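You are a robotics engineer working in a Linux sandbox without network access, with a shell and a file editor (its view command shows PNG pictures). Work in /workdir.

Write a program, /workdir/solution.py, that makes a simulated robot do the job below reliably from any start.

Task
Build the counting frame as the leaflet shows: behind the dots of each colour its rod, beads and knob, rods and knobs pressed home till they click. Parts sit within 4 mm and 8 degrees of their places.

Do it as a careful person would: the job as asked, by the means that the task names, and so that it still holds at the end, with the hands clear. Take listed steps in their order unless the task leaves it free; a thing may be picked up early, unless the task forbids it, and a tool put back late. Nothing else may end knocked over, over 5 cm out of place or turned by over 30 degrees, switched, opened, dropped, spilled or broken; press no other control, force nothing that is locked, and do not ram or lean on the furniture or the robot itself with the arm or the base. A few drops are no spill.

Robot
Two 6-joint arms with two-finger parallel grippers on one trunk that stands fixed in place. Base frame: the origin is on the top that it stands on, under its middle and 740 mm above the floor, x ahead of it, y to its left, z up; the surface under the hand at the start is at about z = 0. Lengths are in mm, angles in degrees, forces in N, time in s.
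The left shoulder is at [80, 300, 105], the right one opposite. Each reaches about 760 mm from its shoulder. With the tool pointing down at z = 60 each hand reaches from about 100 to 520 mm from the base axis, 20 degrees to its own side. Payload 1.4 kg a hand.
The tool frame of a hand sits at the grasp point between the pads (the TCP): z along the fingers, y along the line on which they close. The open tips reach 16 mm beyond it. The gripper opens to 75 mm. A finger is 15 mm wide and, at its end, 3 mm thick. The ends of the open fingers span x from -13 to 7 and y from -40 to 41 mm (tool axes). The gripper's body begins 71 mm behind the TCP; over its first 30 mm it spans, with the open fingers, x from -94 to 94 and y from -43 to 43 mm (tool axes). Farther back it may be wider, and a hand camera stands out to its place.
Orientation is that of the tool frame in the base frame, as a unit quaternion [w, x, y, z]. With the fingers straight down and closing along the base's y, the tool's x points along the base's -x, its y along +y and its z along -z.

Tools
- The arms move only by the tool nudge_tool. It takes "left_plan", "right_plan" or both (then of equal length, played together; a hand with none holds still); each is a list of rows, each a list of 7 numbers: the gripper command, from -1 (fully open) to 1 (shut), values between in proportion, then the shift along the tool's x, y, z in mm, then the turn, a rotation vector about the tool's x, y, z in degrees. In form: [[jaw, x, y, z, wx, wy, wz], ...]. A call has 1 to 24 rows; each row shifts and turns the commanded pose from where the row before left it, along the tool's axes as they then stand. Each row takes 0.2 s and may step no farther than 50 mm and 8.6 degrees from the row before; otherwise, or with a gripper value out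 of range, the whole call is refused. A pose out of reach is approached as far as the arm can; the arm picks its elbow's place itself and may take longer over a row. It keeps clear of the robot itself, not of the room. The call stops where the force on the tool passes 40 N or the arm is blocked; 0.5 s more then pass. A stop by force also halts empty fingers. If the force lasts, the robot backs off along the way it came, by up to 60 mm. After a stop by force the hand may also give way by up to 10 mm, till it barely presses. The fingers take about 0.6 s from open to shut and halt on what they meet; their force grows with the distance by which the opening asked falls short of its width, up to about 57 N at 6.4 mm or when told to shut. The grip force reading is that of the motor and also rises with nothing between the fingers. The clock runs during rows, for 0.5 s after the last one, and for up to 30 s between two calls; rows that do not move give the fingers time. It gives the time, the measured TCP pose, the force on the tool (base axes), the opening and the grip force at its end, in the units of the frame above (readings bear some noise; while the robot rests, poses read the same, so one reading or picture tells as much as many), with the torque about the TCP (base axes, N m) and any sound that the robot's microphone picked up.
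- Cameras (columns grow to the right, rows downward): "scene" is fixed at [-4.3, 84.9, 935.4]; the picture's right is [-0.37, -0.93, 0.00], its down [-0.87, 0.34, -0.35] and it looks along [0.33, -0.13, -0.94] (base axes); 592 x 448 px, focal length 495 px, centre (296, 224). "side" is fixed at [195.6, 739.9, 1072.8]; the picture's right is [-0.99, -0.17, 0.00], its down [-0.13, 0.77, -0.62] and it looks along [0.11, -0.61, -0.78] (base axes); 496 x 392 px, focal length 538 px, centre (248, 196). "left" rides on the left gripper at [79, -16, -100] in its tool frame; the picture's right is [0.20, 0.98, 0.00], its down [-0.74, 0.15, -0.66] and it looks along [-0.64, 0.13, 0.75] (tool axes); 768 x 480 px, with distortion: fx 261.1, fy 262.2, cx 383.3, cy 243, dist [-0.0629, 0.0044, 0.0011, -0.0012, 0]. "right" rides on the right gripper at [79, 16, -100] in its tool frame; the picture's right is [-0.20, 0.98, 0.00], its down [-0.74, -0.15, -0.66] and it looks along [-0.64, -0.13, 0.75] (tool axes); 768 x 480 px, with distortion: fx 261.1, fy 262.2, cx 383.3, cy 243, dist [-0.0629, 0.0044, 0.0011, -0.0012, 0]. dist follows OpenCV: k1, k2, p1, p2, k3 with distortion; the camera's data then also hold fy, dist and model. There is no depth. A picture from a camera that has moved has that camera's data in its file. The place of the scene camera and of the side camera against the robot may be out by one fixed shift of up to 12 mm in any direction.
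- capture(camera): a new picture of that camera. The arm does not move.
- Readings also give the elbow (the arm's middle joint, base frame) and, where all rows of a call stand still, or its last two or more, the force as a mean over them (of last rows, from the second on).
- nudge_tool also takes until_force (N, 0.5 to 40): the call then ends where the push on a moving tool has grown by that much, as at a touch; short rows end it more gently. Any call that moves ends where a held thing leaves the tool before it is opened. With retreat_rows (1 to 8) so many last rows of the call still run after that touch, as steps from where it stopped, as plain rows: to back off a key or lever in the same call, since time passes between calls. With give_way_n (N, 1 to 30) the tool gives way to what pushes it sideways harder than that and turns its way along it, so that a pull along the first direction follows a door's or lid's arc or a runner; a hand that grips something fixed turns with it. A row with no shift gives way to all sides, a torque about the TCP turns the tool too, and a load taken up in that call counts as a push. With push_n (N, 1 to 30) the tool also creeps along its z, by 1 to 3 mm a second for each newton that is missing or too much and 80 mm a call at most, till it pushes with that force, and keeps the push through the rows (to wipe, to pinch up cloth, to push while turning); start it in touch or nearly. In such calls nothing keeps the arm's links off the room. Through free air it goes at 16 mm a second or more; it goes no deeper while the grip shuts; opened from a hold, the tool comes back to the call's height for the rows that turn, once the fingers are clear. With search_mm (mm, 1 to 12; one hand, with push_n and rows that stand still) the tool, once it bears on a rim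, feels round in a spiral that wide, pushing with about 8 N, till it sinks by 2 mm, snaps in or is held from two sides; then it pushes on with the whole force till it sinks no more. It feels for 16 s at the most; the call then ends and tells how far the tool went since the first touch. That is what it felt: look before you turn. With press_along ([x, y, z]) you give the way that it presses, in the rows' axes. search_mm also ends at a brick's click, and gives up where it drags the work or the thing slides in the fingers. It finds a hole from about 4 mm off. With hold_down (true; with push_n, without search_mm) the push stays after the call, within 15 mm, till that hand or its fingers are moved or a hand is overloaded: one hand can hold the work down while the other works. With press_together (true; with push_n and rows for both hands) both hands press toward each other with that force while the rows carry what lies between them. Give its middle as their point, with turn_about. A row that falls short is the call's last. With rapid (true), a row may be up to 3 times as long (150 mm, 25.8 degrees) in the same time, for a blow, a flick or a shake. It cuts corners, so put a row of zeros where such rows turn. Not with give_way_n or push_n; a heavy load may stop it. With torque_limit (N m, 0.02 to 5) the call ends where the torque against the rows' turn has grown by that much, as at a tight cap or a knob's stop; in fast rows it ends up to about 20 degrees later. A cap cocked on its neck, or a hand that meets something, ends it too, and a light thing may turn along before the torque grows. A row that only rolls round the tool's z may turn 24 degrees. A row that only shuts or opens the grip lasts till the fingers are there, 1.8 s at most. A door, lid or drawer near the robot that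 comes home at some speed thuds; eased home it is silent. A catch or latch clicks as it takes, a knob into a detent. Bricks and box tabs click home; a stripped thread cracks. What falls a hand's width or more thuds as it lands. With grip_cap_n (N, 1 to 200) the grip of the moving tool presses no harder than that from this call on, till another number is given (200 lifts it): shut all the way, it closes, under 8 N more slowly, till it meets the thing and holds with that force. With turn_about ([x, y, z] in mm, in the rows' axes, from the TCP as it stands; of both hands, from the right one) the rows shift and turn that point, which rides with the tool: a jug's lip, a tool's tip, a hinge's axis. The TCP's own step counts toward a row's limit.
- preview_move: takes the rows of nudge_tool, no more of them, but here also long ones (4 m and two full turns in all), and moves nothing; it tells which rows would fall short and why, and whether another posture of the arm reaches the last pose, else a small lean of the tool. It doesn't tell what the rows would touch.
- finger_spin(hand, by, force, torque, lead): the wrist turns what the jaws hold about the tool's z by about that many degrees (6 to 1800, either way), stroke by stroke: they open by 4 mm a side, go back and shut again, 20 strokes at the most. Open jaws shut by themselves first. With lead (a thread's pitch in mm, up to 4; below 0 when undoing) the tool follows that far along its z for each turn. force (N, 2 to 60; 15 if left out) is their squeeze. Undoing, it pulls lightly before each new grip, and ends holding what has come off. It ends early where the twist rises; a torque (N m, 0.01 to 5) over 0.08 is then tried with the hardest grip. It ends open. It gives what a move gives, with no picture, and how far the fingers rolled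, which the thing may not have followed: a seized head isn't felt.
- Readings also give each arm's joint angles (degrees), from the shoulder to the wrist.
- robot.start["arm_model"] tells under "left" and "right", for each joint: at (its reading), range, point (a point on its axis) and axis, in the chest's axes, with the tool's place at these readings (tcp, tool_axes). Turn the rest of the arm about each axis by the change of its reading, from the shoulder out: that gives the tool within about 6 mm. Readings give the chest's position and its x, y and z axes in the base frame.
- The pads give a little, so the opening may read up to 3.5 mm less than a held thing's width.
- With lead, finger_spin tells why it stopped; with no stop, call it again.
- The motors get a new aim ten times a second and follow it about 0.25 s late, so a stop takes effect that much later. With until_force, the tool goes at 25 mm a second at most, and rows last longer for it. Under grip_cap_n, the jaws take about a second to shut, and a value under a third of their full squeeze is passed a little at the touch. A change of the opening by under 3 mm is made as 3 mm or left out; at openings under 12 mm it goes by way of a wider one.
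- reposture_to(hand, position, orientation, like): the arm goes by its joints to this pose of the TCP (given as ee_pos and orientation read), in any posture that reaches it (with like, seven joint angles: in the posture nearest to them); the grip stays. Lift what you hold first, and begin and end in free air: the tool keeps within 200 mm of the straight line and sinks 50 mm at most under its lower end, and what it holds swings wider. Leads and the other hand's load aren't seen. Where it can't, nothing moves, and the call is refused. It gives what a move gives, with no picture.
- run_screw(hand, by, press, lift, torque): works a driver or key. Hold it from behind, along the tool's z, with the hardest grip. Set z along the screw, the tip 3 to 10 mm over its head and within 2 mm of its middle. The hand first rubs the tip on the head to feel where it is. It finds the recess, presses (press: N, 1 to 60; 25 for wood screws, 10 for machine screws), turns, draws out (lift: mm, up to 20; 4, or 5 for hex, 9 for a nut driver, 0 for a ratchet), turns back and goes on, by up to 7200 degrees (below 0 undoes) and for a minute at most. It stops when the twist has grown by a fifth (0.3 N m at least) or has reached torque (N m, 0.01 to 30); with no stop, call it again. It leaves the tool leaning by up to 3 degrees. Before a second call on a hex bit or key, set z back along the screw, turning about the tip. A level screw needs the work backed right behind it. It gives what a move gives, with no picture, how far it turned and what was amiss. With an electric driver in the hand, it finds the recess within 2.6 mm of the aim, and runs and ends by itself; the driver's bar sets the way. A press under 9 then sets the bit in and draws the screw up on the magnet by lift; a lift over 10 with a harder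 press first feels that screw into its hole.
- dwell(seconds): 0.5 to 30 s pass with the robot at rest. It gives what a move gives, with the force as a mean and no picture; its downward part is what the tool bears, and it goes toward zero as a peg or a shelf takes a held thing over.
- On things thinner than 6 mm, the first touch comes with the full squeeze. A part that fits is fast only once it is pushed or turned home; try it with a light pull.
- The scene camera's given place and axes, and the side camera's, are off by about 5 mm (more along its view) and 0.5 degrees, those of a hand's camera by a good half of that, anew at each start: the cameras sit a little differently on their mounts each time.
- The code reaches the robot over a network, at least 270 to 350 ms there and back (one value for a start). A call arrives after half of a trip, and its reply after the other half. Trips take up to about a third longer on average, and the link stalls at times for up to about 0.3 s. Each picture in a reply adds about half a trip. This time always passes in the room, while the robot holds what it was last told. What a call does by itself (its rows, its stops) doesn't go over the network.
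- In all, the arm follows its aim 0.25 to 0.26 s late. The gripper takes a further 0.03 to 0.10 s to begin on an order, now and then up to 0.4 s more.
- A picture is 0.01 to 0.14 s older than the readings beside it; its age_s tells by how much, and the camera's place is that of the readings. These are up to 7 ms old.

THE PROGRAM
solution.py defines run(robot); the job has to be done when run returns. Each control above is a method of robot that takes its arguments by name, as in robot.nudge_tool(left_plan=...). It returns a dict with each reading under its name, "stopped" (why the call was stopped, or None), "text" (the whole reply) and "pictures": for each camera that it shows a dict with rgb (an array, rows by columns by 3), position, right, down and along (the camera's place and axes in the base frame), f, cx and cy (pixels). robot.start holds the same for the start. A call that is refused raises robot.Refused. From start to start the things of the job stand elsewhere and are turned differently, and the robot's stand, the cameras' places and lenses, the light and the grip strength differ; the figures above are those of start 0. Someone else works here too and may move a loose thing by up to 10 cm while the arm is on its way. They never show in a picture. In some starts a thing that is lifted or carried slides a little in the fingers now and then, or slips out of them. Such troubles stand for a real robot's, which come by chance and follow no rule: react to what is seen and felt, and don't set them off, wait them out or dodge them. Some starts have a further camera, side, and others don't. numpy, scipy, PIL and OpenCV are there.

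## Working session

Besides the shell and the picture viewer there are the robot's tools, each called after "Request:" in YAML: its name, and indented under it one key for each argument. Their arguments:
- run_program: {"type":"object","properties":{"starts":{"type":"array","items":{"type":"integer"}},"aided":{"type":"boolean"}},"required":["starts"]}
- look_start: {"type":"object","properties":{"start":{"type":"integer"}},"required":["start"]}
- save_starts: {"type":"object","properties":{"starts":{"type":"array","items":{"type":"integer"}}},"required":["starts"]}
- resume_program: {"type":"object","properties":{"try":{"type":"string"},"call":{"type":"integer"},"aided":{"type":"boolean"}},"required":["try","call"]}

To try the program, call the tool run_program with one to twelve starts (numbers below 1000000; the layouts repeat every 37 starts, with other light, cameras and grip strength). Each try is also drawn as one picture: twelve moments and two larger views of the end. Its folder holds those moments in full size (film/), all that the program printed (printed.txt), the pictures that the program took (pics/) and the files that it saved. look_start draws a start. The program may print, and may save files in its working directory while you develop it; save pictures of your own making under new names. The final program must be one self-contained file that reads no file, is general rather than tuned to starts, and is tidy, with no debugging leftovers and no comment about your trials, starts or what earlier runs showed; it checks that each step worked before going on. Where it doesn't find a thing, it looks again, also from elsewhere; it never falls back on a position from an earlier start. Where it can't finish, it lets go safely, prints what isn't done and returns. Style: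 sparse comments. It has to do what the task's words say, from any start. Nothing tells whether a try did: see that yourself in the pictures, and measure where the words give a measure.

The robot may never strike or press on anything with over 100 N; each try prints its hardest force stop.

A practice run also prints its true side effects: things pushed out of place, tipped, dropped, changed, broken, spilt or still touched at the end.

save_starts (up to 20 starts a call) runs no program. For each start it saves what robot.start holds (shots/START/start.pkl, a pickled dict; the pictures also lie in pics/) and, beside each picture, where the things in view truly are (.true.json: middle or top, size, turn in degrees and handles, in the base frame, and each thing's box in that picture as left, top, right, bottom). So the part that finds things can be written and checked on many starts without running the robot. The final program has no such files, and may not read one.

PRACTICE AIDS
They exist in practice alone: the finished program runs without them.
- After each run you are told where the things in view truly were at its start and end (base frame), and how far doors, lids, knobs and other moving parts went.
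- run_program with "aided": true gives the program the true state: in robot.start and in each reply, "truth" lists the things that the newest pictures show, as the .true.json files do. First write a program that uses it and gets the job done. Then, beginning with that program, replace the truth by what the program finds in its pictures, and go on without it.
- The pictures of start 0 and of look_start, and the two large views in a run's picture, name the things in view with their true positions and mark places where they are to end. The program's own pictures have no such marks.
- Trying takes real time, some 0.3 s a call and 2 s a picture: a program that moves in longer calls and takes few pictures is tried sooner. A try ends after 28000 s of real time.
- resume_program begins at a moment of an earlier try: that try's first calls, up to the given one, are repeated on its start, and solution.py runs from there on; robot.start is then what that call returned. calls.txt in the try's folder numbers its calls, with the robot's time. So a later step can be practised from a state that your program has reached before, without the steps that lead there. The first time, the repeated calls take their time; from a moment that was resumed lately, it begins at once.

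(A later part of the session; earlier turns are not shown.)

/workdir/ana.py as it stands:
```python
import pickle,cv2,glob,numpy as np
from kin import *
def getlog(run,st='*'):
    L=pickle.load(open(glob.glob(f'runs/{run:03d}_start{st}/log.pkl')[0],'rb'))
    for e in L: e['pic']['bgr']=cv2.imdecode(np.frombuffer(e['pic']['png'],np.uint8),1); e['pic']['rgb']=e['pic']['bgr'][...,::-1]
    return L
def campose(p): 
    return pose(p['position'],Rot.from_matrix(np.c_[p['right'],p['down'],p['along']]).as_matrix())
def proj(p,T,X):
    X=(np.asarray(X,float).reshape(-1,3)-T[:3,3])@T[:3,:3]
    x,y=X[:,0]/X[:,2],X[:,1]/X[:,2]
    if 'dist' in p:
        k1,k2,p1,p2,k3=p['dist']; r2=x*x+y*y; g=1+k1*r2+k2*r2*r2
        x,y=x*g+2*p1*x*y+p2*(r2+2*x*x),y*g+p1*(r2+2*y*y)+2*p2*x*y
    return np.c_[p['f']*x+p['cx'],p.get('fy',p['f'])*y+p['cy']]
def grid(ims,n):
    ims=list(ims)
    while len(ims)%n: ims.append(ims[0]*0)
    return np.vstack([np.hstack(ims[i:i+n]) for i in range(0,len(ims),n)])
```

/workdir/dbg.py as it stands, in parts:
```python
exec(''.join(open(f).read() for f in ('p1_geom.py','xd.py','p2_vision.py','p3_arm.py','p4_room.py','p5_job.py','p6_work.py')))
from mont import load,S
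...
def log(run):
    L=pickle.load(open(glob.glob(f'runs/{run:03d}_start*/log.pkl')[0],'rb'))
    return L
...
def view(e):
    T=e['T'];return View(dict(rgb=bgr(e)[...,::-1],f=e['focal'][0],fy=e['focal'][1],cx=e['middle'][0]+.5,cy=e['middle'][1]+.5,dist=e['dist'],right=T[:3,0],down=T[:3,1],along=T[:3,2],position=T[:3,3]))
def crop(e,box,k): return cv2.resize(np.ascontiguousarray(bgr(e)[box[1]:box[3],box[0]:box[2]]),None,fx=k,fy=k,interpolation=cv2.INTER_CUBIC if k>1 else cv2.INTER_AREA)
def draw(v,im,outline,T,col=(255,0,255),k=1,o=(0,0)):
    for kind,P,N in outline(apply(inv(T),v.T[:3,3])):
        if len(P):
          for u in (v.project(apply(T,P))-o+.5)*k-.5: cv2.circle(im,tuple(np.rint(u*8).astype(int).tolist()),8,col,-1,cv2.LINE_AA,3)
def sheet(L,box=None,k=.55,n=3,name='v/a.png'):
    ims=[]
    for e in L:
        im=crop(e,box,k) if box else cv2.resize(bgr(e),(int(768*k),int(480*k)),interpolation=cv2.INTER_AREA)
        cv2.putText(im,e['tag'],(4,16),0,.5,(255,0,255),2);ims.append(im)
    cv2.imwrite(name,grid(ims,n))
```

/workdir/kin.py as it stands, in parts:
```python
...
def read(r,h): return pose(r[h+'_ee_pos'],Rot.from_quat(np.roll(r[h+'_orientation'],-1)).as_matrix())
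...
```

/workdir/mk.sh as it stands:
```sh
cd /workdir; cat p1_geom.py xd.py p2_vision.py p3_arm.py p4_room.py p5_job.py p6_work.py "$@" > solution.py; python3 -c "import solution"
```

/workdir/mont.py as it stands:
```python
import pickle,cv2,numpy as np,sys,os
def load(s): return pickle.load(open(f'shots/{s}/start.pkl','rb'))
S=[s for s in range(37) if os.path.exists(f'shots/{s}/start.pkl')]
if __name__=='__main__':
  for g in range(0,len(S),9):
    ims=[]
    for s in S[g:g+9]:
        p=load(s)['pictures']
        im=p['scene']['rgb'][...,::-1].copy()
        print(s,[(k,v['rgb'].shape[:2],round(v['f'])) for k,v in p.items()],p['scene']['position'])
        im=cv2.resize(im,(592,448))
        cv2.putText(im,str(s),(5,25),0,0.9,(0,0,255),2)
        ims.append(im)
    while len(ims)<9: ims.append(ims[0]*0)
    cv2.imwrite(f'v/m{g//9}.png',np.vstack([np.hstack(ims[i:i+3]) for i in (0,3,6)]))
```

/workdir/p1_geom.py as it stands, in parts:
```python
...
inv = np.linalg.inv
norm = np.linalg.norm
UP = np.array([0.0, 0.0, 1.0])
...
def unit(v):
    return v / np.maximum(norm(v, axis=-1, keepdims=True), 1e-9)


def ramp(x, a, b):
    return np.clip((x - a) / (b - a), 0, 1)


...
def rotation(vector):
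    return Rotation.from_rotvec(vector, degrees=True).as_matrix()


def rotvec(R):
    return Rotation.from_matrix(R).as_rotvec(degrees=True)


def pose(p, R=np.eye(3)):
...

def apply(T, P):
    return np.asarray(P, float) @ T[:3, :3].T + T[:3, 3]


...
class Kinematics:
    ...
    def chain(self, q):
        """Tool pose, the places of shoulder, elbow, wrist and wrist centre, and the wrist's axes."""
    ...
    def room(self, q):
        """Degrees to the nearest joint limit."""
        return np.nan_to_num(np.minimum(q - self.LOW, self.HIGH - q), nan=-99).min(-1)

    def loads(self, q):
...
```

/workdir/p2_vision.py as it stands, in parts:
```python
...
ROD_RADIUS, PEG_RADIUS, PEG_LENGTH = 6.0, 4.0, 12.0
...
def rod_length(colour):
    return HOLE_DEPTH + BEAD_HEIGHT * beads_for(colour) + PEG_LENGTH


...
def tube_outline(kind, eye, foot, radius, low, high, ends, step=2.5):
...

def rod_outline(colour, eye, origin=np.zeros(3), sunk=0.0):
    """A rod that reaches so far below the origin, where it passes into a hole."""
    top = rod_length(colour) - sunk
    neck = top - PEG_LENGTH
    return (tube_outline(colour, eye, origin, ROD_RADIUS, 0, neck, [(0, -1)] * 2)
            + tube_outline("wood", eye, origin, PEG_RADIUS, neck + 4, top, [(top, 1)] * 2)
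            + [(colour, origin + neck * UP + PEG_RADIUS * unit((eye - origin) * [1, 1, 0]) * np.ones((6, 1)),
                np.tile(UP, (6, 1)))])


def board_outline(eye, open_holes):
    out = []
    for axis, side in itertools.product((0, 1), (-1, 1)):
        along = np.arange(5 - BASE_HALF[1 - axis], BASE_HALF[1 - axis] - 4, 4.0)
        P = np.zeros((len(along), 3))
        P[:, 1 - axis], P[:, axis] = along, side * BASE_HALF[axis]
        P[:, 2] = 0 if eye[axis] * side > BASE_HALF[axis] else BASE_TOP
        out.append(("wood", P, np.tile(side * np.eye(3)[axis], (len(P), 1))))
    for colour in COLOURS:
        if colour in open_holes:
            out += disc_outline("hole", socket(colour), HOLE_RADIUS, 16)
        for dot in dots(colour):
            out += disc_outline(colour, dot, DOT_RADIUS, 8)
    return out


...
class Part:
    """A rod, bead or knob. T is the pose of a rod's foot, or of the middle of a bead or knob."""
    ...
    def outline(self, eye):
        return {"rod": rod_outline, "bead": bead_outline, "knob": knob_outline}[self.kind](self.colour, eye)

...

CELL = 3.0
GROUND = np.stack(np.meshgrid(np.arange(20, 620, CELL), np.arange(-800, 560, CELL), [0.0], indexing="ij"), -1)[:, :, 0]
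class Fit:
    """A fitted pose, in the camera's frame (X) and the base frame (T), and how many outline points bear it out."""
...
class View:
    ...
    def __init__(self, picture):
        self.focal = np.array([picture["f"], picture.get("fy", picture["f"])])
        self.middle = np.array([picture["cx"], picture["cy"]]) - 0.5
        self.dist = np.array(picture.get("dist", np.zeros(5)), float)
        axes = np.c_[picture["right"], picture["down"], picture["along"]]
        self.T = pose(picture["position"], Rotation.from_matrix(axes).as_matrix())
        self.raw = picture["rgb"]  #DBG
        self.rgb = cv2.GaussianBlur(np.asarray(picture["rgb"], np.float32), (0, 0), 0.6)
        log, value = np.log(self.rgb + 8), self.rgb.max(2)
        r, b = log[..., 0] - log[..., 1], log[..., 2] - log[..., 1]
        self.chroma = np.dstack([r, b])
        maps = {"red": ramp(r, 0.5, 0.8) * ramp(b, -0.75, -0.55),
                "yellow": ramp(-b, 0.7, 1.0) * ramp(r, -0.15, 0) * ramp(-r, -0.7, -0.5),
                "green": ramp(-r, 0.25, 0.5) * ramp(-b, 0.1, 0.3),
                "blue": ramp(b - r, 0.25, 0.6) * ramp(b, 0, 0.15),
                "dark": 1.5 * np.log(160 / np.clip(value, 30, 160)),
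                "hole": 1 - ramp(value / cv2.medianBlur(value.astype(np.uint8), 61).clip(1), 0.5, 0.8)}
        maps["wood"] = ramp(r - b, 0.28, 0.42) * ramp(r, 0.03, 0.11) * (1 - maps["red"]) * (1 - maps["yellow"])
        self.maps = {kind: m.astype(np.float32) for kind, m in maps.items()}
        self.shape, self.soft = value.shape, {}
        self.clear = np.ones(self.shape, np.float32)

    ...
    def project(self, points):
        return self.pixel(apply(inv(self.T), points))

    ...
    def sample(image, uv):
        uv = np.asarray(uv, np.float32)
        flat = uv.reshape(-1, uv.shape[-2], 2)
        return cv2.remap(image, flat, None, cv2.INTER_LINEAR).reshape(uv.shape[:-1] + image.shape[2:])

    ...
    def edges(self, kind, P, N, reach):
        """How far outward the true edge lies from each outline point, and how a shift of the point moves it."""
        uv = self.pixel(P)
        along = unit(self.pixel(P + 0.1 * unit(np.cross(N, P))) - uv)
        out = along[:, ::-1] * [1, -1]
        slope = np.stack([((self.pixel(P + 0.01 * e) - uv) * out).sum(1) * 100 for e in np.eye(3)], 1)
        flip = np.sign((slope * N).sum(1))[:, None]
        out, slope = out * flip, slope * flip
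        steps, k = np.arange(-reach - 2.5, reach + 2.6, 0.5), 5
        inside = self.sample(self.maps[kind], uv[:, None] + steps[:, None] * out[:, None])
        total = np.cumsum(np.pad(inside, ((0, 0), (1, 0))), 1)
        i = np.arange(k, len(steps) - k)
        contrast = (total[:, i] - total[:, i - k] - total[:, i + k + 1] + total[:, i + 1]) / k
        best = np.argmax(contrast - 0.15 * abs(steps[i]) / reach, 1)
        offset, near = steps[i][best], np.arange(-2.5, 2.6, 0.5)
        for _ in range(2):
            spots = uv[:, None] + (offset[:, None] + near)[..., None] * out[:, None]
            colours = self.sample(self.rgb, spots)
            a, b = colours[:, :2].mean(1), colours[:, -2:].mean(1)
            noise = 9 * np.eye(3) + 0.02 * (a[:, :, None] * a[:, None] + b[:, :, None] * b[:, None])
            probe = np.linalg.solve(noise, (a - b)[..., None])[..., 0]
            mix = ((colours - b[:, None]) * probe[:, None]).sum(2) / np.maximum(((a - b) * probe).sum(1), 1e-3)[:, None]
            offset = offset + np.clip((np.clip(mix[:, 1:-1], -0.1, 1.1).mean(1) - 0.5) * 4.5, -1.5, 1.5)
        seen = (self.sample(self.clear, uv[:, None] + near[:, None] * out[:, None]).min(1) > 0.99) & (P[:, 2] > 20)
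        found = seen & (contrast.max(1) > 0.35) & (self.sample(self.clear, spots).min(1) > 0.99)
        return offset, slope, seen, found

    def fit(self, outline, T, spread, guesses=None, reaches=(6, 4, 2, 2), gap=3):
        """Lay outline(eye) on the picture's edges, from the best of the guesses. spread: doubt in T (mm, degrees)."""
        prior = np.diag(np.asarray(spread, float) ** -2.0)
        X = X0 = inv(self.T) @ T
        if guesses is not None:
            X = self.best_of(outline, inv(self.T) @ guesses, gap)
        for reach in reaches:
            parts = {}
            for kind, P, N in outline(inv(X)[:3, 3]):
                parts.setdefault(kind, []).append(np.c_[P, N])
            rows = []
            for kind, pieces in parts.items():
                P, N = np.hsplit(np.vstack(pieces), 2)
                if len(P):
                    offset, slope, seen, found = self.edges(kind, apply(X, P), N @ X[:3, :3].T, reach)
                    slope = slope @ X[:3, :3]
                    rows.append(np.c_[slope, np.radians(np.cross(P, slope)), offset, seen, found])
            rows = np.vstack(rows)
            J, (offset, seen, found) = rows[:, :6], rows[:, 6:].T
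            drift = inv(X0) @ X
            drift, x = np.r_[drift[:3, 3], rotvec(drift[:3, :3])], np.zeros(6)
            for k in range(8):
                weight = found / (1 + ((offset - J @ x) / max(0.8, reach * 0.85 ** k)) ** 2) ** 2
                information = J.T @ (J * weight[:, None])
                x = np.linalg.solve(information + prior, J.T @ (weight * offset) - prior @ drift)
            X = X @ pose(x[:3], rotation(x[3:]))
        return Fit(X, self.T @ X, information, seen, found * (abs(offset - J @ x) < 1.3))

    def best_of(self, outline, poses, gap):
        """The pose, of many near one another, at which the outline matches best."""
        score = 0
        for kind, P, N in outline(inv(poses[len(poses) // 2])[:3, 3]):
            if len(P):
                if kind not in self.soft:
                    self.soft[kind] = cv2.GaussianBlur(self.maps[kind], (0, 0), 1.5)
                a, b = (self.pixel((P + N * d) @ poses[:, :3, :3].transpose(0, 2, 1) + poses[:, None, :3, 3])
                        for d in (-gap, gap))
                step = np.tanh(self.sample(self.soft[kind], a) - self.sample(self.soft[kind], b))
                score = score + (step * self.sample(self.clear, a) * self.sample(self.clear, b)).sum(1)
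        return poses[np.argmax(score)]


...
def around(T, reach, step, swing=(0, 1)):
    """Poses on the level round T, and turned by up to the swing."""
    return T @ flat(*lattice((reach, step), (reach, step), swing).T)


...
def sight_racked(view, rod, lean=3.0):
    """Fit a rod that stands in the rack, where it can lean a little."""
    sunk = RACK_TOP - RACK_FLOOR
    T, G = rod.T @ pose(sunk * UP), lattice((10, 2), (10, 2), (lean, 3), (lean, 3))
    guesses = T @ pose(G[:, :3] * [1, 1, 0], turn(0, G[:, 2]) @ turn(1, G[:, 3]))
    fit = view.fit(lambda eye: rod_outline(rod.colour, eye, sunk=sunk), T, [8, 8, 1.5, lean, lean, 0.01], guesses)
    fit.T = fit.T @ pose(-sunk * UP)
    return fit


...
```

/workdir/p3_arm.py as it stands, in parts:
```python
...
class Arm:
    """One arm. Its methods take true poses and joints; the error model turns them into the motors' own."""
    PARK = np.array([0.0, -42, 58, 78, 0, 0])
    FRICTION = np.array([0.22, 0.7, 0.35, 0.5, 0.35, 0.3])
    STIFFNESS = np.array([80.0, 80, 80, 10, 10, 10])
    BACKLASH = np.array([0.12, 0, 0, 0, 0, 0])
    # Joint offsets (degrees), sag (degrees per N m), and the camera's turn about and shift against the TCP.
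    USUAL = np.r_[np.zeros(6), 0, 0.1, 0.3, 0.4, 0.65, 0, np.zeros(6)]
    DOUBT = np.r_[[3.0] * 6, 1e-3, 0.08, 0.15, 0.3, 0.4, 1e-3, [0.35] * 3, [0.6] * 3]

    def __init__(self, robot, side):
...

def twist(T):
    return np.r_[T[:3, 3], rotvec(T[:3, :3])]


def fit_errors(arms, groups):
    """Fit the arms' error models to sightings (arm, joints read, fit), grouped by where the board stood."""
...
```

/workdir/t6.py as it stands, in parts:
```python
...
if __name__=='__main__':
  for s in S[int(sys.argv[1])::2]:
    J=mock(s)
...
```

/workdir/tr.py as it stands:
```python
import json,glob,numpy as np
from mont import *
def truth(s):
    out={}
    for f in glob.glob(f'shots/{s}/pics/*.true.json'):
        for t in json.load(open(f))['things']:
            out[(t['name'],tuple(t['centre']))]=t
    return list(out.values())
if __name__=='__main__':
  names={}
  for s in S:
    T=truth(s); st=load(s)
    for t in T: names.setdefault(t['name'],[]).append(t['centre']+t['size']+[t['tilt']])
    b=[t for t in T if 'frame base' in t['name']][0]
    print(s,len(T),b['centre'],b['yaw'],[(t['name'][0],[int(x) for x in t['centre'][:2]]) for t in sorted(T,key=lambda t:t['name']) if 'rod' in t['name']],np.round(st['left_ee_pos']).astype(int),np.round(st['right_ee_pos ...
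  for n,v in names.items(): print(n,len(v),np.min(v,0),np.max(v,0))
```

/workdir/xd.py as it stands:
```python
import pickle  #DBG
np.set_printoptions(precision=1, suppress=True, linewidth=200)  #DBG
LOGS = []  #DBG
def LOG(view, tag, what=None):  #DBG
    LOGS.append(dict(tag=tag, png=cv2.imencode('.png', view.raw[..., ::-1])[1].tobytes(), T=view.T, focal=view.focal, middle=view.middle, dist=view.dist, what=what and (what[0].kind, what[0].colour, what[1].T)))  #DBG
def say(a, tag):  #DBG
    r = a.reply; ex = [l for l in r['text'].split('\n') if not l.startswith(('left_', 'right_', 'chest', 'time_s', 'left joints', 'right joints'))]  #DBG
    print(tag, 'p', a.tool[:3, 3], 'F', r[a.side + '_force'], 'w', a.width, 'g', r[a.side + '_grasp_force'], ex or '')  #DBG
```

Request:
run_program:
  starts: [0,5]

```text
start 0: the program crashed; ended at 9 s after 2 calls; force stops 0; side effects: none; picture: runs/018_start0/film.png
truly, at the start (base frame, mm): counting frame base middle [341.0, -7.0, 18.0], turned -156.0 degrees; red dough bead middle [396.0, 277.0, 22.0], turned 92.0 degrees; yellow dough bead middle [270.0, -212.0, 22.0], turned 137.0 degrees; yellow dough bead middle [249.0, 270.0, 22.0], turned -80.0 degrees; green dough bead middle [323.0, 271.0, 22.0], turned -174.0 degrees; green dough bead middle [471.0, 277.0, 22.0], turned -33.0 degrees; green dough bead middle [274.0, -290.0, 22.0], turned 106.0 degrees; blue dough bead middle [248.0, 187.0, 22.0], turned -127.0 degrees; blue dough bead middle [326.0, 188.0, 22.0], turned 14.0 degrees; blue dough bead middle [470.0, 196.0, 22.0], turned 155.0 degrees; blue dough bead middle [397.0, 194.0, 22.0], turned -64.0 degrees; red rod middle [483.0, -276.0, 43.0], turned -90.0 degrees; red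 knob middle [346.0, -292.0, 20.0], turned -90.0 degrees; yellow rod middle [483.0, -180.0, 60.0], turned -90.0 degrees; yellow knob middle [413.0, -212.0, 20.0], turned -90.0 degrees; green rod middle [483.0, -324.0, 77.0], turned -90.0 degrees
truly, at the end (base frame, mm): counting frame base middle [341.0, -7.0, 18.0], turned -156.0 degrees; red dough bead middle [396.0, 277.0, 22.0], turned 92.0 degrees; yellow dough bead middle [270.0, -212.0, 22.0], turned 137.0 degrees; yellow dough bead middle [249.0, 270.0, 22.0], turned -80.0 degrees; green dough bead middle [323.0, 271.0, 22.0], turned -174.0 degrees; green dough bead middle [471.0, 277.0, 22.0], turned -33.0 degrees; green dough bead middle [274.0, -290.0, 22.0], turned 106.0 degrees; blue dough bead middle [248.0, 187.0, 22.0], turned -127.0 degrees; blue dough bead middle [326.0, 188.0, 22.0], turned 14.0 degrees; blue dough bead middle [470.0, 196.0, 22.0], turned 155.0 degrees; blue dough bead middle [397.0, 194.0, 22.0], turned -64.0 degrees; red rod middle [483.0, -276.0, 43.0], turned -90.0 degrees; red knob middle [346.0, -292.0, 20.0], turned -90.0 degrees; yellow rod middle [483.0, -180.0, 60.0], turned -90.0 degrees; yellow knob middle [413.0, -212.0, 20.0], turned -90.0 degrees; green rod middle [483.0, -324.0, 77.0], turned -90.0 degrees
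Traceback (most recent call last):
  File "solution.py", line 1347, in run
    Job(robot).build()
    ~~~~~~~~~~~~~~~~^^
  File "solution.py", line 1335, in build
    self.fold_arms()
    ~~~~~~~~~~~~~~^^
  File "solution.py", line 1018, in fold_arms
    arm.follow([Arm.PARK])
    ~~~~~~~~~~^^^^^^^^^^^^
  File "solution.py", line 729, in follow
    self.send(aims)
    ~~~~~~~~~^^^^^^
  File "solution.py", line 674, in send
    raise Trouble("the %s arm cannot reach there" % self.side)
<run_path>.Trouble: the left arm cannot reach there

start 5: the program crashed; ended at 10 s after 2 calls; force stops 0; side effects: none; picture: runs/018_start5/film.png
truly, at the start (base frame, mm): counting frame base middle [363.0, -207.0, 18.0], turned 10.0 degrees; red dough bead middle [346.0, 58.0, 22.0], turned 79.0 degrees; yellow dough bead middle [137.0, -481.0, 22.0], turned 150.0 degrees; yellow dough bead middle [202.0, 84.0, 22.0], turned -93.0 degrees; green dough bead middle [274.0, 68.0, 22.0], turned 173.0 degrees; green dough bead middle [419.0, 41.0, 22.0], turned -46.0 degrees; green dough bead middle [159.0, -556.0, 22.0], turned 119.0 degrees; blue dough bead middle [182.0, 3.0, 22.0], turned -140.0 degrees; blue dough bead middle [258.0, -14.0, 22.0], turned 1.0 degrees; blue dough bead middle [400.0, -38.0, 22.0], turned 142.0 degrees; blue dough bead middle [328.0, -23.0, 22.0], turned -77.0 degrees; red rod middle [359.0, -495.0, 43.0], turned -77.0 degrees; red knob middle [229.0, -541.0, 20.0], turned -77.0 degrees; yellow rod middle [337.0, -401.0, 60.0], turned -77.0 degrees; yellow knob middle [276.0, -448.0, 20.0], turned -77.0 degrees; green rod middle [370.0, -541.0, 77.0], turned -77.0 degrees
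truly, at the end (base frame, mm): counting frame base middle [363.0, -207.0, 18.0], turned 10.0 degrees; red dough bead middle [346.0, 58.0, 22.0], turned 79.0 degrees; yellow dough bead middle [137.0, -481.0, 22.0], turned 150.0 degrees; yellow dough bead middle [202.0, 84.0, 22.0], turned -93.0 degrees; green dough bead middle [274.0, 68.0, 22.0], turned 173.0 degrees; green dough bead middle [419.0, 41.0, 22.0], turned -46.0 degrees; green dough bead middle [159.0, -556.0, 22.0], turned 119.0 degrees; blue dough bead middle [182.0, 3.0, 22.0], turned -140.0 degrees; blue dough bead middle [258.0, -14.0, 22.0], turned 1.0 degrees; blue dough bead middle [400.0, -38.0, 22.0], turned 142.0 degrees; blue dough bead middle [328.0, -23.0, 22.0], turned -77.0 degrees; red rod middle [359.0, -495.0, 43.0], turned -77.0 degrees; red knob middle [229.0, -541.0, 20.0], turned -77.0 degrees; yellow rod middle [337.0, -401.0, 60.0], turned -77.0 degrees; yellow knob middle [276.0, -448.0, 20.0], turned -77.0 degrees; green rod middle [370.0, -541.0, 77.0], turned -77.0 degrees
Traceback (most recent call last):
  File "solution.py", line 1347, in run
    Job(robot).build()
    ~~~~~~~~~~~~~~~~^^
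  File "solution.py", line 1335, in build
    self.fold_arms()
    ~~~~~~~~~~~~~~^^
  File "solution.py", line 1018, in fold_arms
    arm.follow([Arm.PARK])
    ~~~~~~~~~~^^^^^^^^^^^^
  File "solution.py", line 729, in follow
    self.send(aims)
    ~~~~~~~~~^^^^^^
  File "solution.py", line 674, in send
    raise Trouble("the %s arm cannot reach there" % self.side)
<run_path>.Trouble: the left arm cannot reach there
```

```bash
cd /workdir && python3 - <<'E'
s=open('p1_geom.py').read()
s=s.replace('''        """Degrees to the nearest joint limit."""
        return np.nan_to_num(np.minimum(q - self.LOW, self.HIGH - q), nan=-99).min(-1)
''','''        """Degrees to the nearest joint limit, or to where the wrist would pass over the arm's foot."""
        ahead = self.chain(q * [0, 1, 1, 1, 1, 1])[1][..., 3:, 0] - self.foot[0]
        return np.nan_to_num(np.concatenate([q - self.LOW, self.HIGH - q, (ahead - 45) / 3], -1), nan=-99).min(-1)
''')
open('p1_geom.py','w').write(s)
E
sed -i 's/PARK = np.array(\[0.0, -42, 58, 78, 0, 0\])/PARK = np.array([0.0, -28, 74, 60, 0, 0])/' p3_arm.py; sh mk.sh
sed -i 's/for s in S\[int(sys.argv\[1\])::2\]:/for s in (12,31,28,15,27,4)[int(sys.argv[1])::2]:/' t6.py
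export OMP_NUM_THREADS=1; (python3 t6.py 0 > o0.txt 2>&1 & python3 t6.py 1 > o1.txt 2>&1; wait); cat o0.txt o1.txt
```

```text
(no output)
```

Request:
run_program:
  starts: [0]

```text
start 0: the program crashed; ended at 163 s after 63 calls; force stops 1, the hardest at 40 N; side effects: count rod blue is still touched; picture: runs/019_start0/film.png
truly, at the start (base frame, mm): counting frame base middle [341.0, -7.0, 18.0], turned -156.0 degrees; red dough bead middle [396.0, 277.0, 22.0], turned 92.0 degrees; yellow dough bead middle [270.0, -212.0, 22.0], turned 137.0 degrees; yellow dough bead middle [249.0, 270.0, 22.0], turned -80.0 degrees; green dough bead middle [323.0, 271.0, 22.0], turned -174.0 degrees; green dough bead middle [471.0, 277.0, 22.0], turned -33.0 degrees; green dough bead middle [274.0, -290.0, 22.0], turned 106.0 degrees; blue dough bead middle [248.0, 187.0, 22.0], turned -127.0 degrees; blue dough bead middle [326.0, 188.0, 22.0], turned 14.0 degrees; blue dough bead middle [470.0, 196.0, 22.0], turned 155.0 degrees; blue dough bead middle [397.0, 194.0, 22.0], turned -64.0 degrees; red rod middle [483.0, -276.0, 43.0], turned -90.0 degrees; red knob middle [346.0, -292.0, 20.0], turned -90.0 degrees; yellow rod middle [483.0, -180.0, 60.0], turned -90.0 degrees; yellow knob middle [413.0, -212.0, 20.0], turned -90.0 degrees; green rod middle [483.0, -324.0, 77.0], turned -90.0 degrees
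truly, at the end (base frame, mm): counting frame base middle [341.0, -7.0, 18.0], turned -156.0 degrees; red dough bead middle [396.0, 277.0, 22.0], turned 92.0 degrees; yellow dough bead middle [270.0, -212.0, 22.0], turned 137.0 degrees; yellow dough bead middle [249.0, 270.0, 22.0], turned -80.0 degrees; green dough bead middle [323.0, 271.0, 22.0], turned -174.0 degrees; green dough bead middle [471.0, 277.0, 22.0], turned -33.0 degrees; green dough bead middle [274.0, -290.0, 22.0], turned 106.0 degrees; blue dough bead middle [248.0, 187.0, 22.0], turned -127.0 degrees; blue dough bead middle [326.0, 188.0, 22.0], turned 14.0 degrees; blue dough bead middle [470.0, 196.0, 22.0], turned 155.0 degrees; blue dough bead middle [397.0, 194.0, 22.0], turned -64.0 degrees; red rod middle [483.0, -276.0, 43.0], turned -90.0 degrees; red knob middle [346.0, -292.0, 20.0], turned -90.0 degrees; yellow rod middle [483.0, -180.0, 60.0], turned -90.0 degrees; yellow knob middle [413.0, -212.0, 20.0], turned -90.0 degrees; green rod middle [483.0, -324.0, 77.0], turned -90.0 degrees
4(0.4)), ('green bead', [324.0, 273.0], np.float64(1.7)), ('green bead', [470.0, 280.0], np.float64(1.6)), ('green bead', [280.0, -292.0], np.float64(0.6)), ('blue bead', [327.0, 189.0], np.float64(1.8)), ('blue bead', [398.0, 197.0], np.float64(1.8)), ('blue bead', [473.0, 199.0], np.float64(1.6)), ('blue bead', [252.0, 188.0], np.float64(1.3)), ('red knob', [351.0, -288.0], np.float64(1.7)), ('yellow knob', [416.0, -206.0], np.float64(1.7)), ('green knob', [355.0, -214.0], np.float64(1.3)), ('blue knob', [417.0, -292.0], np.float64(1.7))] rest [] 365.2547865553222 -446.0 533.4508942277632
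== blue rod right burden 0 tilt 20  86.7
  seen [-9.8 10.9 -0.9] 0.81 0.72 [0.4 0.5]
  seen [ 0.2 -1.3 -3.1] 0.92 0.96 [5.5 1. ]
shut [ 51.6  -1.  107.4] p [ 499.1 -219.5  123.6] F [-3.9, -0.6, 0.1] w 9.4 g 56.6 
  held [-1.  -0.1  1. ] 1.0854409607227709
  hover [ 1.7 -1.7  8.6]
  hover [1.  1.5 4.9]
  tap 0 along/side/z [ 3.7  0.7 -6.1] aim 0.0 F -5.1 IN
  press 5 p [256.6 -49.3 158.5] F [-0.6, 1.0, 10.6] w 9.4 g 57.0 
  press 9 p [257.1 -49.1 161.4] F [-1.0, -0.7, 14.9] w 9.4 g 56.4 
  press 13 p [258.2 -47.8 164.6] F [-0.3, 1.1, 19.7] w 9.4 g 57.2 
  press 17 p [258.8 -47.8 162. ] F [-0.7, -0.5, 23.0] w 9.4 g 56.7 
  press 22 p [260.1 -46.4 165.9] F [-0.2, 0.2, 29.7] w 9.4 g 57.1 
  press 27 p [262.1 -43.4 169.7] F [0.3, 1.6, 36.8] w 9.4 g 56.8 
Traceback (most recent call last):
  File "solution.py", line 1348, in run
    Job(robot).build()
    ~~~~~~~~~~~~~~~~^^
  File "solution.py", line 1341, in build
    self.do(step)
    ~~~~~~~^^^^^^
  File "solution.py", line 1332, in do
    return self.fit(arm, step)
           ~~~~~~~~^^^^^^^^^^^
  File "solution.py", line 1316, in fit
    if not self.press_home(arm, step):
           ~~~~~~~~~~~~~~~^^^^^^^^^^^
  File "solution.py", line 1294, in press_home
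    arm.send(rest + pushes[:, None] * arm.lead_for(-UP, point))
    ~~~~~~~~^^^^^^^^^^^^^^^^^^^^^^^^^^^^^^^^^^^^^^^^^^^^^^^^^^^
  File "solution.py", line 689, in send
    raise Trouble("the %s arm was stopped: %s" % (self.side, self.reply["stopped"]))
<run_path>.Trouble: the right arm was stopped: stopped in row 5 (right hand): the force on the tool passed its limit at 40 N (the readings are from after the stop); the commanded pose is now the measured one
```

```bash
cd /workdir && head -c 1800 runs/019*/printed.txt; python3 -c "
exec(open('dbg.py').read())
L=log(19);print([e['tag'] for e in L]);sheet(L[3:],k=.42,n=4)"
```

```text
l 0.94 l 0.97 l 0.94 l 0.92 l 0.93 l 0.95 l 0.96 r 0.95 r 0.92 r 0.96 r 0.94 board [-5.8  8.9  0.   0.   0.   0.6] [array([-0.5,  1.1, -0.5]), array([0.6, 0.9, 0.3]), array([-0.7, -1.4, -0.1]), array([-0. , -0.5,  0.1]), array([ 0.3, -1.3, -0.9]), array([ 1.3, -0.6,  1.3]), array([-0.8,  1.1,  0. ]), array([ 0.3, -0.6, -0.6]), array([0.2, 0.4, 4.9]), array([0.2, 0.7, 5.5]), array([-0.3, -0. , -0.7])] [array([ 0.9, -0.1, -1. , -0.3, -1.4, -0.5, -0. ,  0. ,  0.2,  0.3,  0.8,  0. ]), array([ 1. , -2.2, -0.4, -2.6, -0.2, -1.7,  0. ,  0.1,  0.3,  0.4,  0.9, -0. ])]
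stock 18 [('blue rod', [497.0, -231.0], np.float64(1.8)), ('green rod', [498.0, -330.0], np.float64(1.8)), ('yellow rod', [486.0, -175.0], np.float64(1.2)), ('red rod', [488.0, -270.0], np.float64(0.6)), ('red bead', [394.0, 279.0], np.float64(1.9)), ('yellow bead', [249.0, 271.0], np.float64(1.7)), ('yellow bead', [275.0, -212.0], np.float64(0.4)), ('green bead', [324.0, 273.0], np.float64(1.7)), ('green bead', [470.0, 280.0], np.float64(1.6)), ('green bead', [280.0, -292.0], np.float64(0.6)), ('blue bead', [327.0, 189.0], np.float64(1.8)), ('blue bead', [398.0, 197.0], np.float64(1.8)), ('blue bead', [473.0, 199.0], np.float64(1.6)), ('blue bead', [252.0, 188.0], np.float64(1.3)), ('red knob', [351.0, -288.0], np.float64(1.7)), ('yellow knob', [416.0, -206.0], np.float64(1.7)), ('green knob', [355.0, -214.0], np.float64(1.3)), ('blue knob', [417.0, -292.0], np.float64(1.7))] rest [] 365.2547865553222 -446.0 533.4508942277632
== blue rod right burden 0 tilt 20  86.7
  seen [-9.8 10.9 -0.9] 0.81 0.72 [0.4 0.5]
  seen [ 0.2 -1.3 -3.1] 0.92 0.96 [5.5 1. ]
shut [ 51.6  -1.  107.4] p [ 499.1 -219.5  123.6] F [-3.9, -0.6, 0.1] w 9.4 g 56.6 
  held [-1.  -0.1  1. ] 1.0854409607227709
  hover [ 1.7 -1.7  8.6]
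  hover [1.['scene', 'scene', 'side', 'survey', 'part blue rod 0.81 0.72', 'part blue rod 0.92 0.96', 'held blue rod 0.72 0.60', 'held blue rod 1.00 0.61', 'held blue rod 0.99 0.61', 'held blue rod 0.95 0.62', 'held blue rod 0.96 0.62']
```

View /workdir/v/a.png

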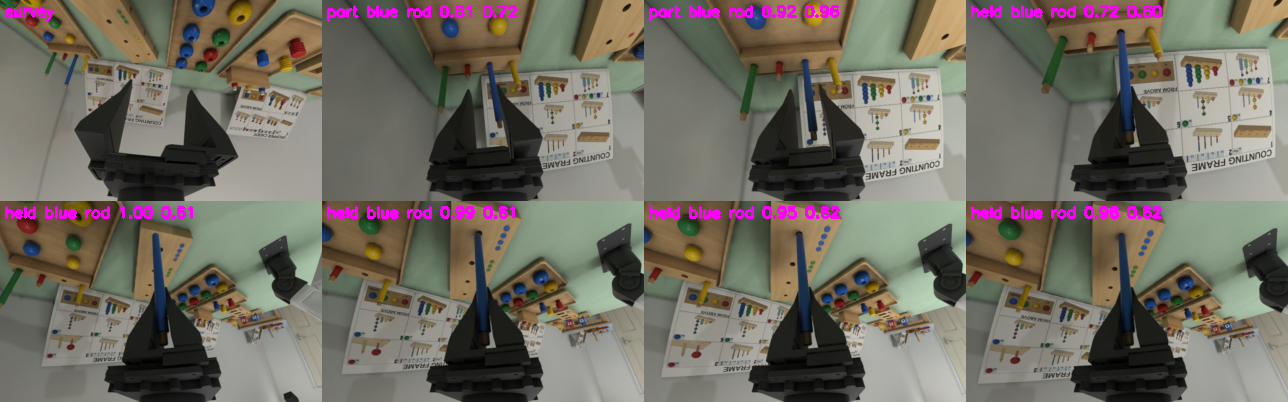

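```bash
cd /workdir && cat > t8.py <<'E'
exec(open('dbg.py').read());np.set_printoptions(precision=2)
L=log(19);ims=[]
for i in (5,7,10):
    e=L[i];v=view(e);T=e['what'][2]
    o=(lambda eye: rod_outline('blue',eye,sunk=26)) if i==5 else (lambda eye: rod_outline('blue',eye,-119*UP))
    if i==5: T=T@pose(26*UP)
    X=inv(v.T)@T
    for kind,P,N in o(inv(X)[:3,3]):
        if len(P):
            off,sl,seen,found=v.edges(kind,apply(X,P),N@X[:3,:3].T,3);print(i,kind,len(P),np.where(found,off,np.nan)[::max(1,len(P)//10)])
    c=v.project(apply(T,[0,0,0 if i==5 else -119]));top=v.project(apply(T,[0,0,135 if i==5 else 42]))
    for u in (c,top):
        x,y=int(u[0])-30,int(u[1])-30;im=crop(e,(x,y,x+60,y+60),7);draw(v,im,o,T,k=7,o=(x,y));ims.append(im)
cv2.imwrite('v/a.png',grid(ims[::2]+ims[1::2],3))
E
python3 t8.py
```

```text
5 blue 52 [-0.53 -0.76 -0.68 -0.48 -0.46 -0.   -0.18 -0.28 -0.39 -0.13   nan]
5 blue 52 [-1.32 -0.89 -0.72 -0.58 -0.31  0.01 -0.26 -0.14 -0.14 -0.33 -0.31]
5 blue 5 [ 0.29  0.13 -0.64 -0.07  0.29]
5 blue 5 [ 0.29  0.13 -0.64 -0.07  0.29]
5 wood 3 [0.05 0.11 0.02]
5 wood 3 [ 0.21  0.25 -0.16]
5 wood 5 [ nan  nan 0.06  nan  nan]
5 wood 5 [ nan  nan 0.06  nan  nan]
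5 blue 6 [-0.06 -0.06 -0.06 -0.06 -0.06 -0.06]
7 blue 62 [-0.5  -0.3   0.06 -0.27 -0.18 -0.11 -0.09  0.54  1.49  0.38  0.02]
7 blue 62 [-0.8  -0.46 -0.47 -0.17 -0.09  0.28  0.13  0.52 -0.54 -0.21  1.16]
7 blue 5 [ 0.89  0.49 -0.35 -0.03  0.74]
7 blue 5 [ 0.89  0.49 -0.35 -0.03  0.74]
7 wood 3 [0.25 0.18 0.22]
7 wood 3 [1.13 1.53 1.43]
7 wood 5 [2.85  nan 5.03 4.99 1.57]
7 wood 5 [2.85  nan 5.03 4.99 1.57]
7 blue 6 [3.41 3.41 3.41 3.41 3.41 3.41]
10 blue 62 [-0.87 -0.44 -0.13  0.04  0.15  0.13  0.07 -0.53  0.74  0.47 -0.01]
10 blue 62 [-1.51 -0.72 -0.41 -0.06 -0.01  0.24  0.3   0.65 -0.43 -0.02  1.04]
10 blue 5 [  nan  0.74 -0.95 -0.02  0.84]
10 blue 5 [  nan  0.74 -0.95 -0.02  0.84]
10 wood 3 [ 0.07 -0.04  0.07]
10 wood 3 [0.94 0.83 1.32]
10 wood 5 [2.57  nan 3.93 4.46 1.17]
10 wood 5 [2.57  nan 3.93 4.46 1.17]
10 blue 6 [3.53 3.53 3.53 3.53 3.53 3.53]
```

View /workdir/v/a.png

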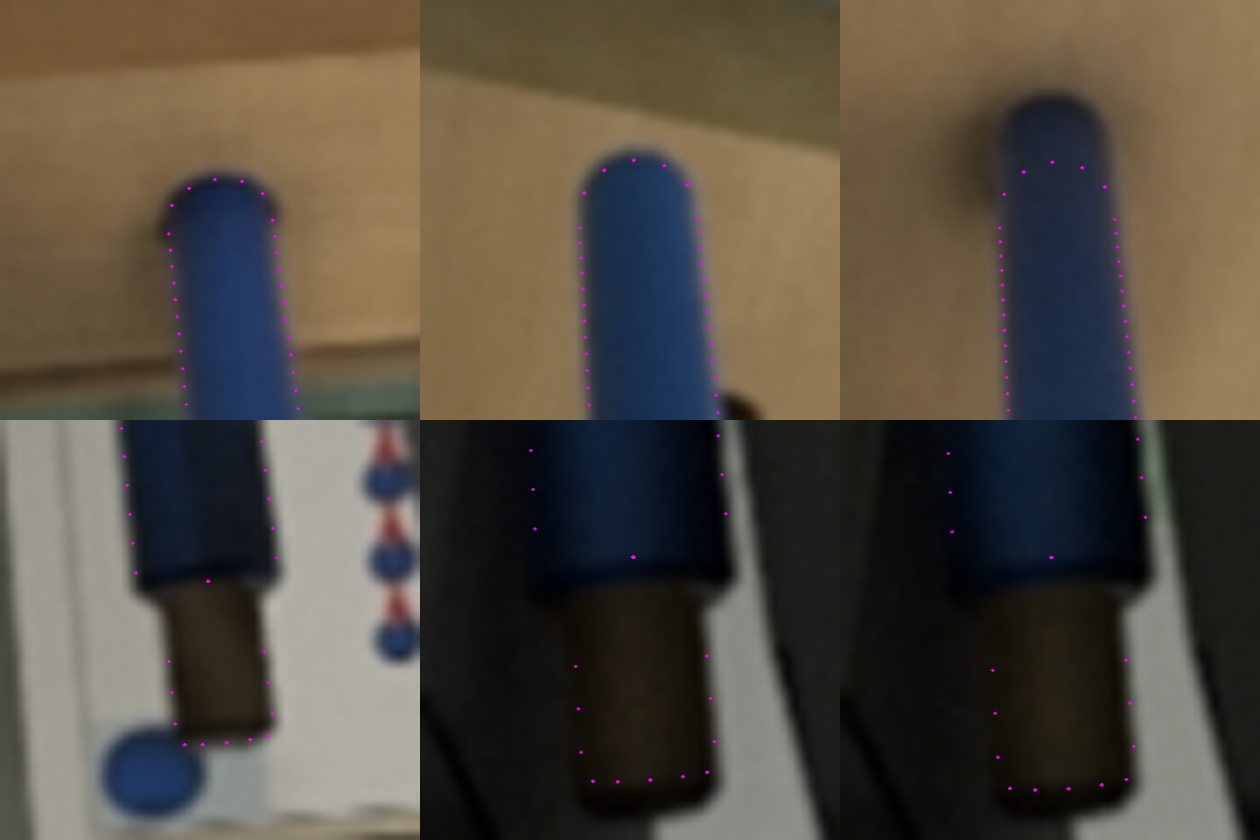

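```bash
cd /workdir && python3 -c "
from tr import *
for c in ('red','yellow','green','blue'): print(c,[t['tilt'] for s in S for t in truth(s) if t['name']==c+' rod'])
print([t['tilt'] for s in S for t in truth(s) if 'knob' in t['name']])"; grep -h '^rod' runs/01[2-7]*/printed.txt | cut -c1-120
```

```text
red [0, 0, 0, 0, 0, 0, 0, 0, 0, 0, 0, 0, 0, 0, 0, 0, 0, 0, 0, 0, 0, 0, 0, 0, 0, 0, 0, 0, 0, 0, 0, 0, 0, 0, 0, 0]
yellow [0, 0, 0, 0, 0, 0, 0, 0, 0, 0, 0, 0, 0, 0, 0, 0, 0, 3, 0, 0, 0, 0, 0, 0, 0, 0, 0, 0, 0, 0, 0, 0, 0, 0, 0, 0]
green [0, 0, 0, 0, 0, 0, 0, 0, 0, 0, 0, 0, 0, 0, 1, 0, 0, 0, 0, 0, 0, 0, 0, 0, 0, 0, 0, 1, 0, 0, 0, 0]
blue []
[0, 0, 0, 0, 0, 0, 0, 0, 0, 0, 0, 0, 0, 0, 0, 0, 0, 0, 0, 0, 0, 0, 0, 0, 0, 0, 0, 0, 0, 0, 0, 0, 0, 0, 0, 0, 0, 0, 0, 0, 0, 0, 0, 0, 0, 0, 0, 0, 0, 0, 0, 0, 0, 0, 0, 0, 0, 0, 0, 0, 0, 0, 0, 0, 0, 0, 0, 0, 0, 0, 0, 0, 0, 0, 0, 0]
rod [-1.74  4.91 -1.02] [0.02 0.01 1.  ] 82.0 0.72
rod [ 0.27  2.69 -2.36] [ 0.04 -0.01  1.  ] 82.0 0.84
rod [ 1.09  2.12 -0.77] [ 0.02 -0.    1.  ] 82.0 0.79
rod [ 2.87  0.2  -0.64] [ 0.06 -0.03  1.  ] 82.0 0.84
rod [ 3.91 -0.53 -1.97] [ 0.02 -0.    1.  ] 136.0 0.76
rod [ 3.25 -0.57 -1.14] [ 0.06 -0.01  1.  ] 136.0 0.9
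rod [ 6.58 -0.1  -2.72] [ 0.06 -0.    1.  ] 122.0 1.0
rod [12.76 -1.56 -1.43] [-0.05  0.01  1.  ] 136.0 0.94
rod [ 6.62 -0.32 -2.54] [ 0.08 -0.    1.  ] 136.0 0.94
rod [ 3.35 -0.59 -1.07] [ 0.05 -0.    1.  ] 126.0 0.91
```

```bash
cd /workdir && python3 - <<'E'
s=open('p2_vision.py').read()
a=s.index("def rod_outline");b=s.index("def board_outline")
s=s[:a]+'''def peg_outline(colour, eye, top=np.zeros(3)):
    neck = top - PEG_LENGTH * UP
    rim = neck + unit((eye - top) * [1, 1, 0]) * (PEG_RADIUS if eye[2] > neck[2] else ROD_RADIUS)
    return tube_outline("wood", eye, top, PEG_RADIUS, 2 - PEG_LENGTH, 0, [(0, 1)] * 2, 1.5) + [
        (colour, np.tile(rim, (6, 1)), np.tile(UP, (6, 1)))]


def rod_outline(colour, eye, foot=np.zeros(3), low=0.0, high=None):
    """A rod with its foot at this place, of whose shaft only the stretch from low to high shows."""
    length = rod_length(colour)
    return (tube_outline(colour, eye, foot, ROD_RADIUS, low, high or length - PEG_LENGTH, [(low, -1)] * 2)
            + peg_outline(colour, eye, foot + length * UP))


'''+s[b:]
a=s.index("    def fit(self");b=s.index("    def best_of")
s=s[:a]+'''    def fit(self, outline, T, spread, guesses=None, reaches=(6, 4, 2, 2), gap=3, swell=0.02):
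        """Lay outline(eye) on the picture's edges, starting from the best of the guesses.

        spread is the doubt in the pose T (mm, degrees), swell that in how fat the thing looks (pixels)."""
        prior = np.diag(np.r_[spread, swell] ** -2.0)
        X = X0 = inv(self.T) @ T
        if guesses is not None:
            X = self.best_of(outline, inv(self.T) @ guesses, gap)
        for reach in reaches:
            parts, rows = {}, []
            for kind, P, N in outline(inv(X)[:3, 3]):
                parts.setdefault(kind, []).append(np.c_[P, N])
            for kind, pieces in parts.items():
                P, N = np.hsplit(np.vstack(pieces), 2)
                if len(P):
                    offset, slope, seen, found = self.edges(kind, apply(X, P), N @ X[:3, :3].T, reach)
                    slope = slope @ X[:3, :3]
                    rows.append(np.c_[slope, np.radians(np.cross(P, slope)), np.ones(len(P)), offset, seen, found])
            rows = np.vstack(rows)
            J, (offset, seen, found) = rows[:, :7], rows[:, 7:].T
            drift, x = np.r_[twist(inv(X0) @ X), 0], np.zeros(7)
            for k in range(8):
                weight = found / (1 + ((offset - J @ x) / max(0.8, reach * 0.85 ** k)) ** 2) ** 2
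                information = J.T @ (J * weight[:, None])
                x = np.linalg.solve(information + prior, J.T @ (weight * offset) - prior @ drift)
            X = X @ pose(x[:3], rotation(x[3:6]))
        self.swell = x[6], np.sqrt(np.average((offset - J @ x) ** 2, weights=weight + 1e-9))  #DBG
        return Fit(X, self.T @ X, information[:6, :6], seen, found * (abs(offset - J @ x) < 1.3))

'''+s[b:]
s=s.replace("rod_outline(rod.colour, eye, sunk=sunk), T, [8, 8, 1.5, lean, lean, 0.01], guesses)","rod_outline(rod.colour, eye, -sunk * UP, sunk), T, [8, 8, 1, lean, lean, 0.01], guesses, swell=1)")
s=s.replace('"blue": ramp(b - r, 0.25, 0.6) * ramp(b, 0, 0.15)','"blue": ramp(b - r, 0.05, 0.5) * ramp(b, -0.05, 0.12)')
s=s.replace("            colours = self.sample(self.rgb, spots)\n","            colours = 255 * (self.sample(self.rgb, spots) / 255) ** GAMMA\n").replace("CELL = 3.0","GAMMA = 1.0\nCELL = 3.0")
open('p2_vision.py','w').write(s)
s=open('p3_arm.py').read()
s=s.replace('''def twist(T):
    return np.r_[T[:3, 3], rotvec(T[:3, :3])]


''','');open('p3_arm.py','w').write(s)
s=open('p1_geom.py').read()
s=s.replace('''def apply(T, P):''','''def twist(T):
    return np.r_[T[:3, 3], rotvec(T[:3, :3])]


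def apply(T, P):''');open('p1_geom.py','w').write(s)
E
cat > t8.py <<'E'
exec(open('dbg.py').read());np.set_printoptions(precision=2)
L=log(19);sh=np.array([5,3,0])
P={'blue':[487,-221],'yellow':[487,-173],'red':[487,-269],'green':[487,-317]}
for GAMMA in (1.0,2.2):
  print(GAMMA)
  for i in (4,5,6):
    e=L[i];v=view(e)
    for c,p in P.items():
        if i==6 and c=='blue':continue
        f=sight_racked(v,Part('rod',c,pose([*p,9])),2)
        if f.shown>.5: print(i,c,apply(f.T,26*UP),f.T[:2,2]*57,round(f.share,2),np.array(v.swell))
    for c,p in (('blue',[417,-287]),('yellow',[417,-206])):
        k=Part('knob',c,pose([*p,19.6]));f=v.fit(k.outline,k.T,[8,8,.1,.1,.1,.1],around(k.T,10,2),swell=1)
        if f.shown>.5: print(i,c,'knob',f.T[:3,3],round(f.share,2),np.array(v.swell),round(norm(f.X[:3,3])))
E
python3 t8.py
```

```text
1.0
4 blue [ 485.   -220.65   35.06] [0.89 0.44] 0.91 [-0.75  0.19]
4 yellow [ 483.5  -173.41   35.06] [1.7 1.1] 0.8 [-0.69  0.23]
4 red [ 486.34 -268.89   34.95] [0.63 0.65] 0.83 [-0.33  0.29]
4 green [ 487.37 -317.04   35.08] [1.13 0.57] 0.91 [-0.62  0.17]
4 blue knob [ 414.69 -289.21   19.6 ] 1.0 [-0.18  0.37] 229
4 yellow knob [ 414.72 -206.21   19.6 ] 1.0 [-0.41  0.33] 229
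5 blue [ 485.62 -221.31   35.02] [0.91 0.61] 0.9 [-0.81  0.18]
5 yellow [ 484.23 -173.92   35.07] [1.76 1.03] 0.83 [-0.85  0.24]
5 red [ 486.9  -269.49   34.92] [0.9  0.68] 0.83 [-0.45  0.36]
5 green [ 487.72 -317.76   35.24] [1.4  0.51] 0.91 [-0.67  0.2 ]
5 blue knob [ 415.13 -289.86   19.6 ] 0.98 [-0.2   0.37] 204
5 yellow knob [ 415.59 -206.41   19.6 ] 1.0 [-0.52  0.34] 197
6 yellow [ 483.37 -173.5    35.04] [2.39 1.01] 0.86 [-1.    0.32]
6 red [ 485.53 -268.76   35.01] [ 2.39 -0.05] 0.76 [-0.55  0.29]
6 green [ 486.35 -317.02   35.14] [1.63 0.58] 0.91 [-0.92  0.23]
2.2
4 blue [ 484.59 -220.84   34.91] [0.99 0.39] 0.9 [-0.33  0.24]
4 yellow [ 483.24 -173.35   35.02] [1.07 0.37] 0.78 [-0.09  0.22]
4 red [ 486.03 -268.89   34.98] [0.77 0.7 ] 0.83 [0.05 0.28]
4 green [ 486.93 -316.83   35.14] [1.44 0.43] 0.91 [-0.12  0.16]
4 blue knob [ 414.7  -289.23   19.6 ] 1.0 [0.07 0.37] 229
4 yellow knob [ 414.42 -206.55   19.6 ] 0.98 [0.38 0.28] 229
5 blue [ 485.11 -221.5    35.43] [0.44 0.62] 0.9 [-0.19  0.25]
5 yellow [ 484.05 -173.96   35.05] [1.07 0.66] 0.78 [-0.29  0.22]
5 red [ 486.27 -269.28   34.83] [-0.87  1.16] 0.84 [-0.39  0.26]
5 green [ 487.22 -317.44   35.31] [1.66 0.35] 0.91 [-0.16  0.18]
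5 blue knob [ 415.16 -289.86   19.6 ] 0.98 [0.05 0.36] 204
5 yellow knob [ 415.34 -206.67   19.6 ] 0.98 [0.25 0.33] 197
6 yellow [ 483.33 -173.71   34.97] [1.58 0.68] 0.86 [-0.37  0.25]
6 red [ 485.28 -268.57   34.94] [ 2.4  -0.17] 0.76 [-0.3   0.32]
6 green [ 485.97 -316.57   35.18] [1.73 0.43] 0.91 [-0.5   0.22]
```

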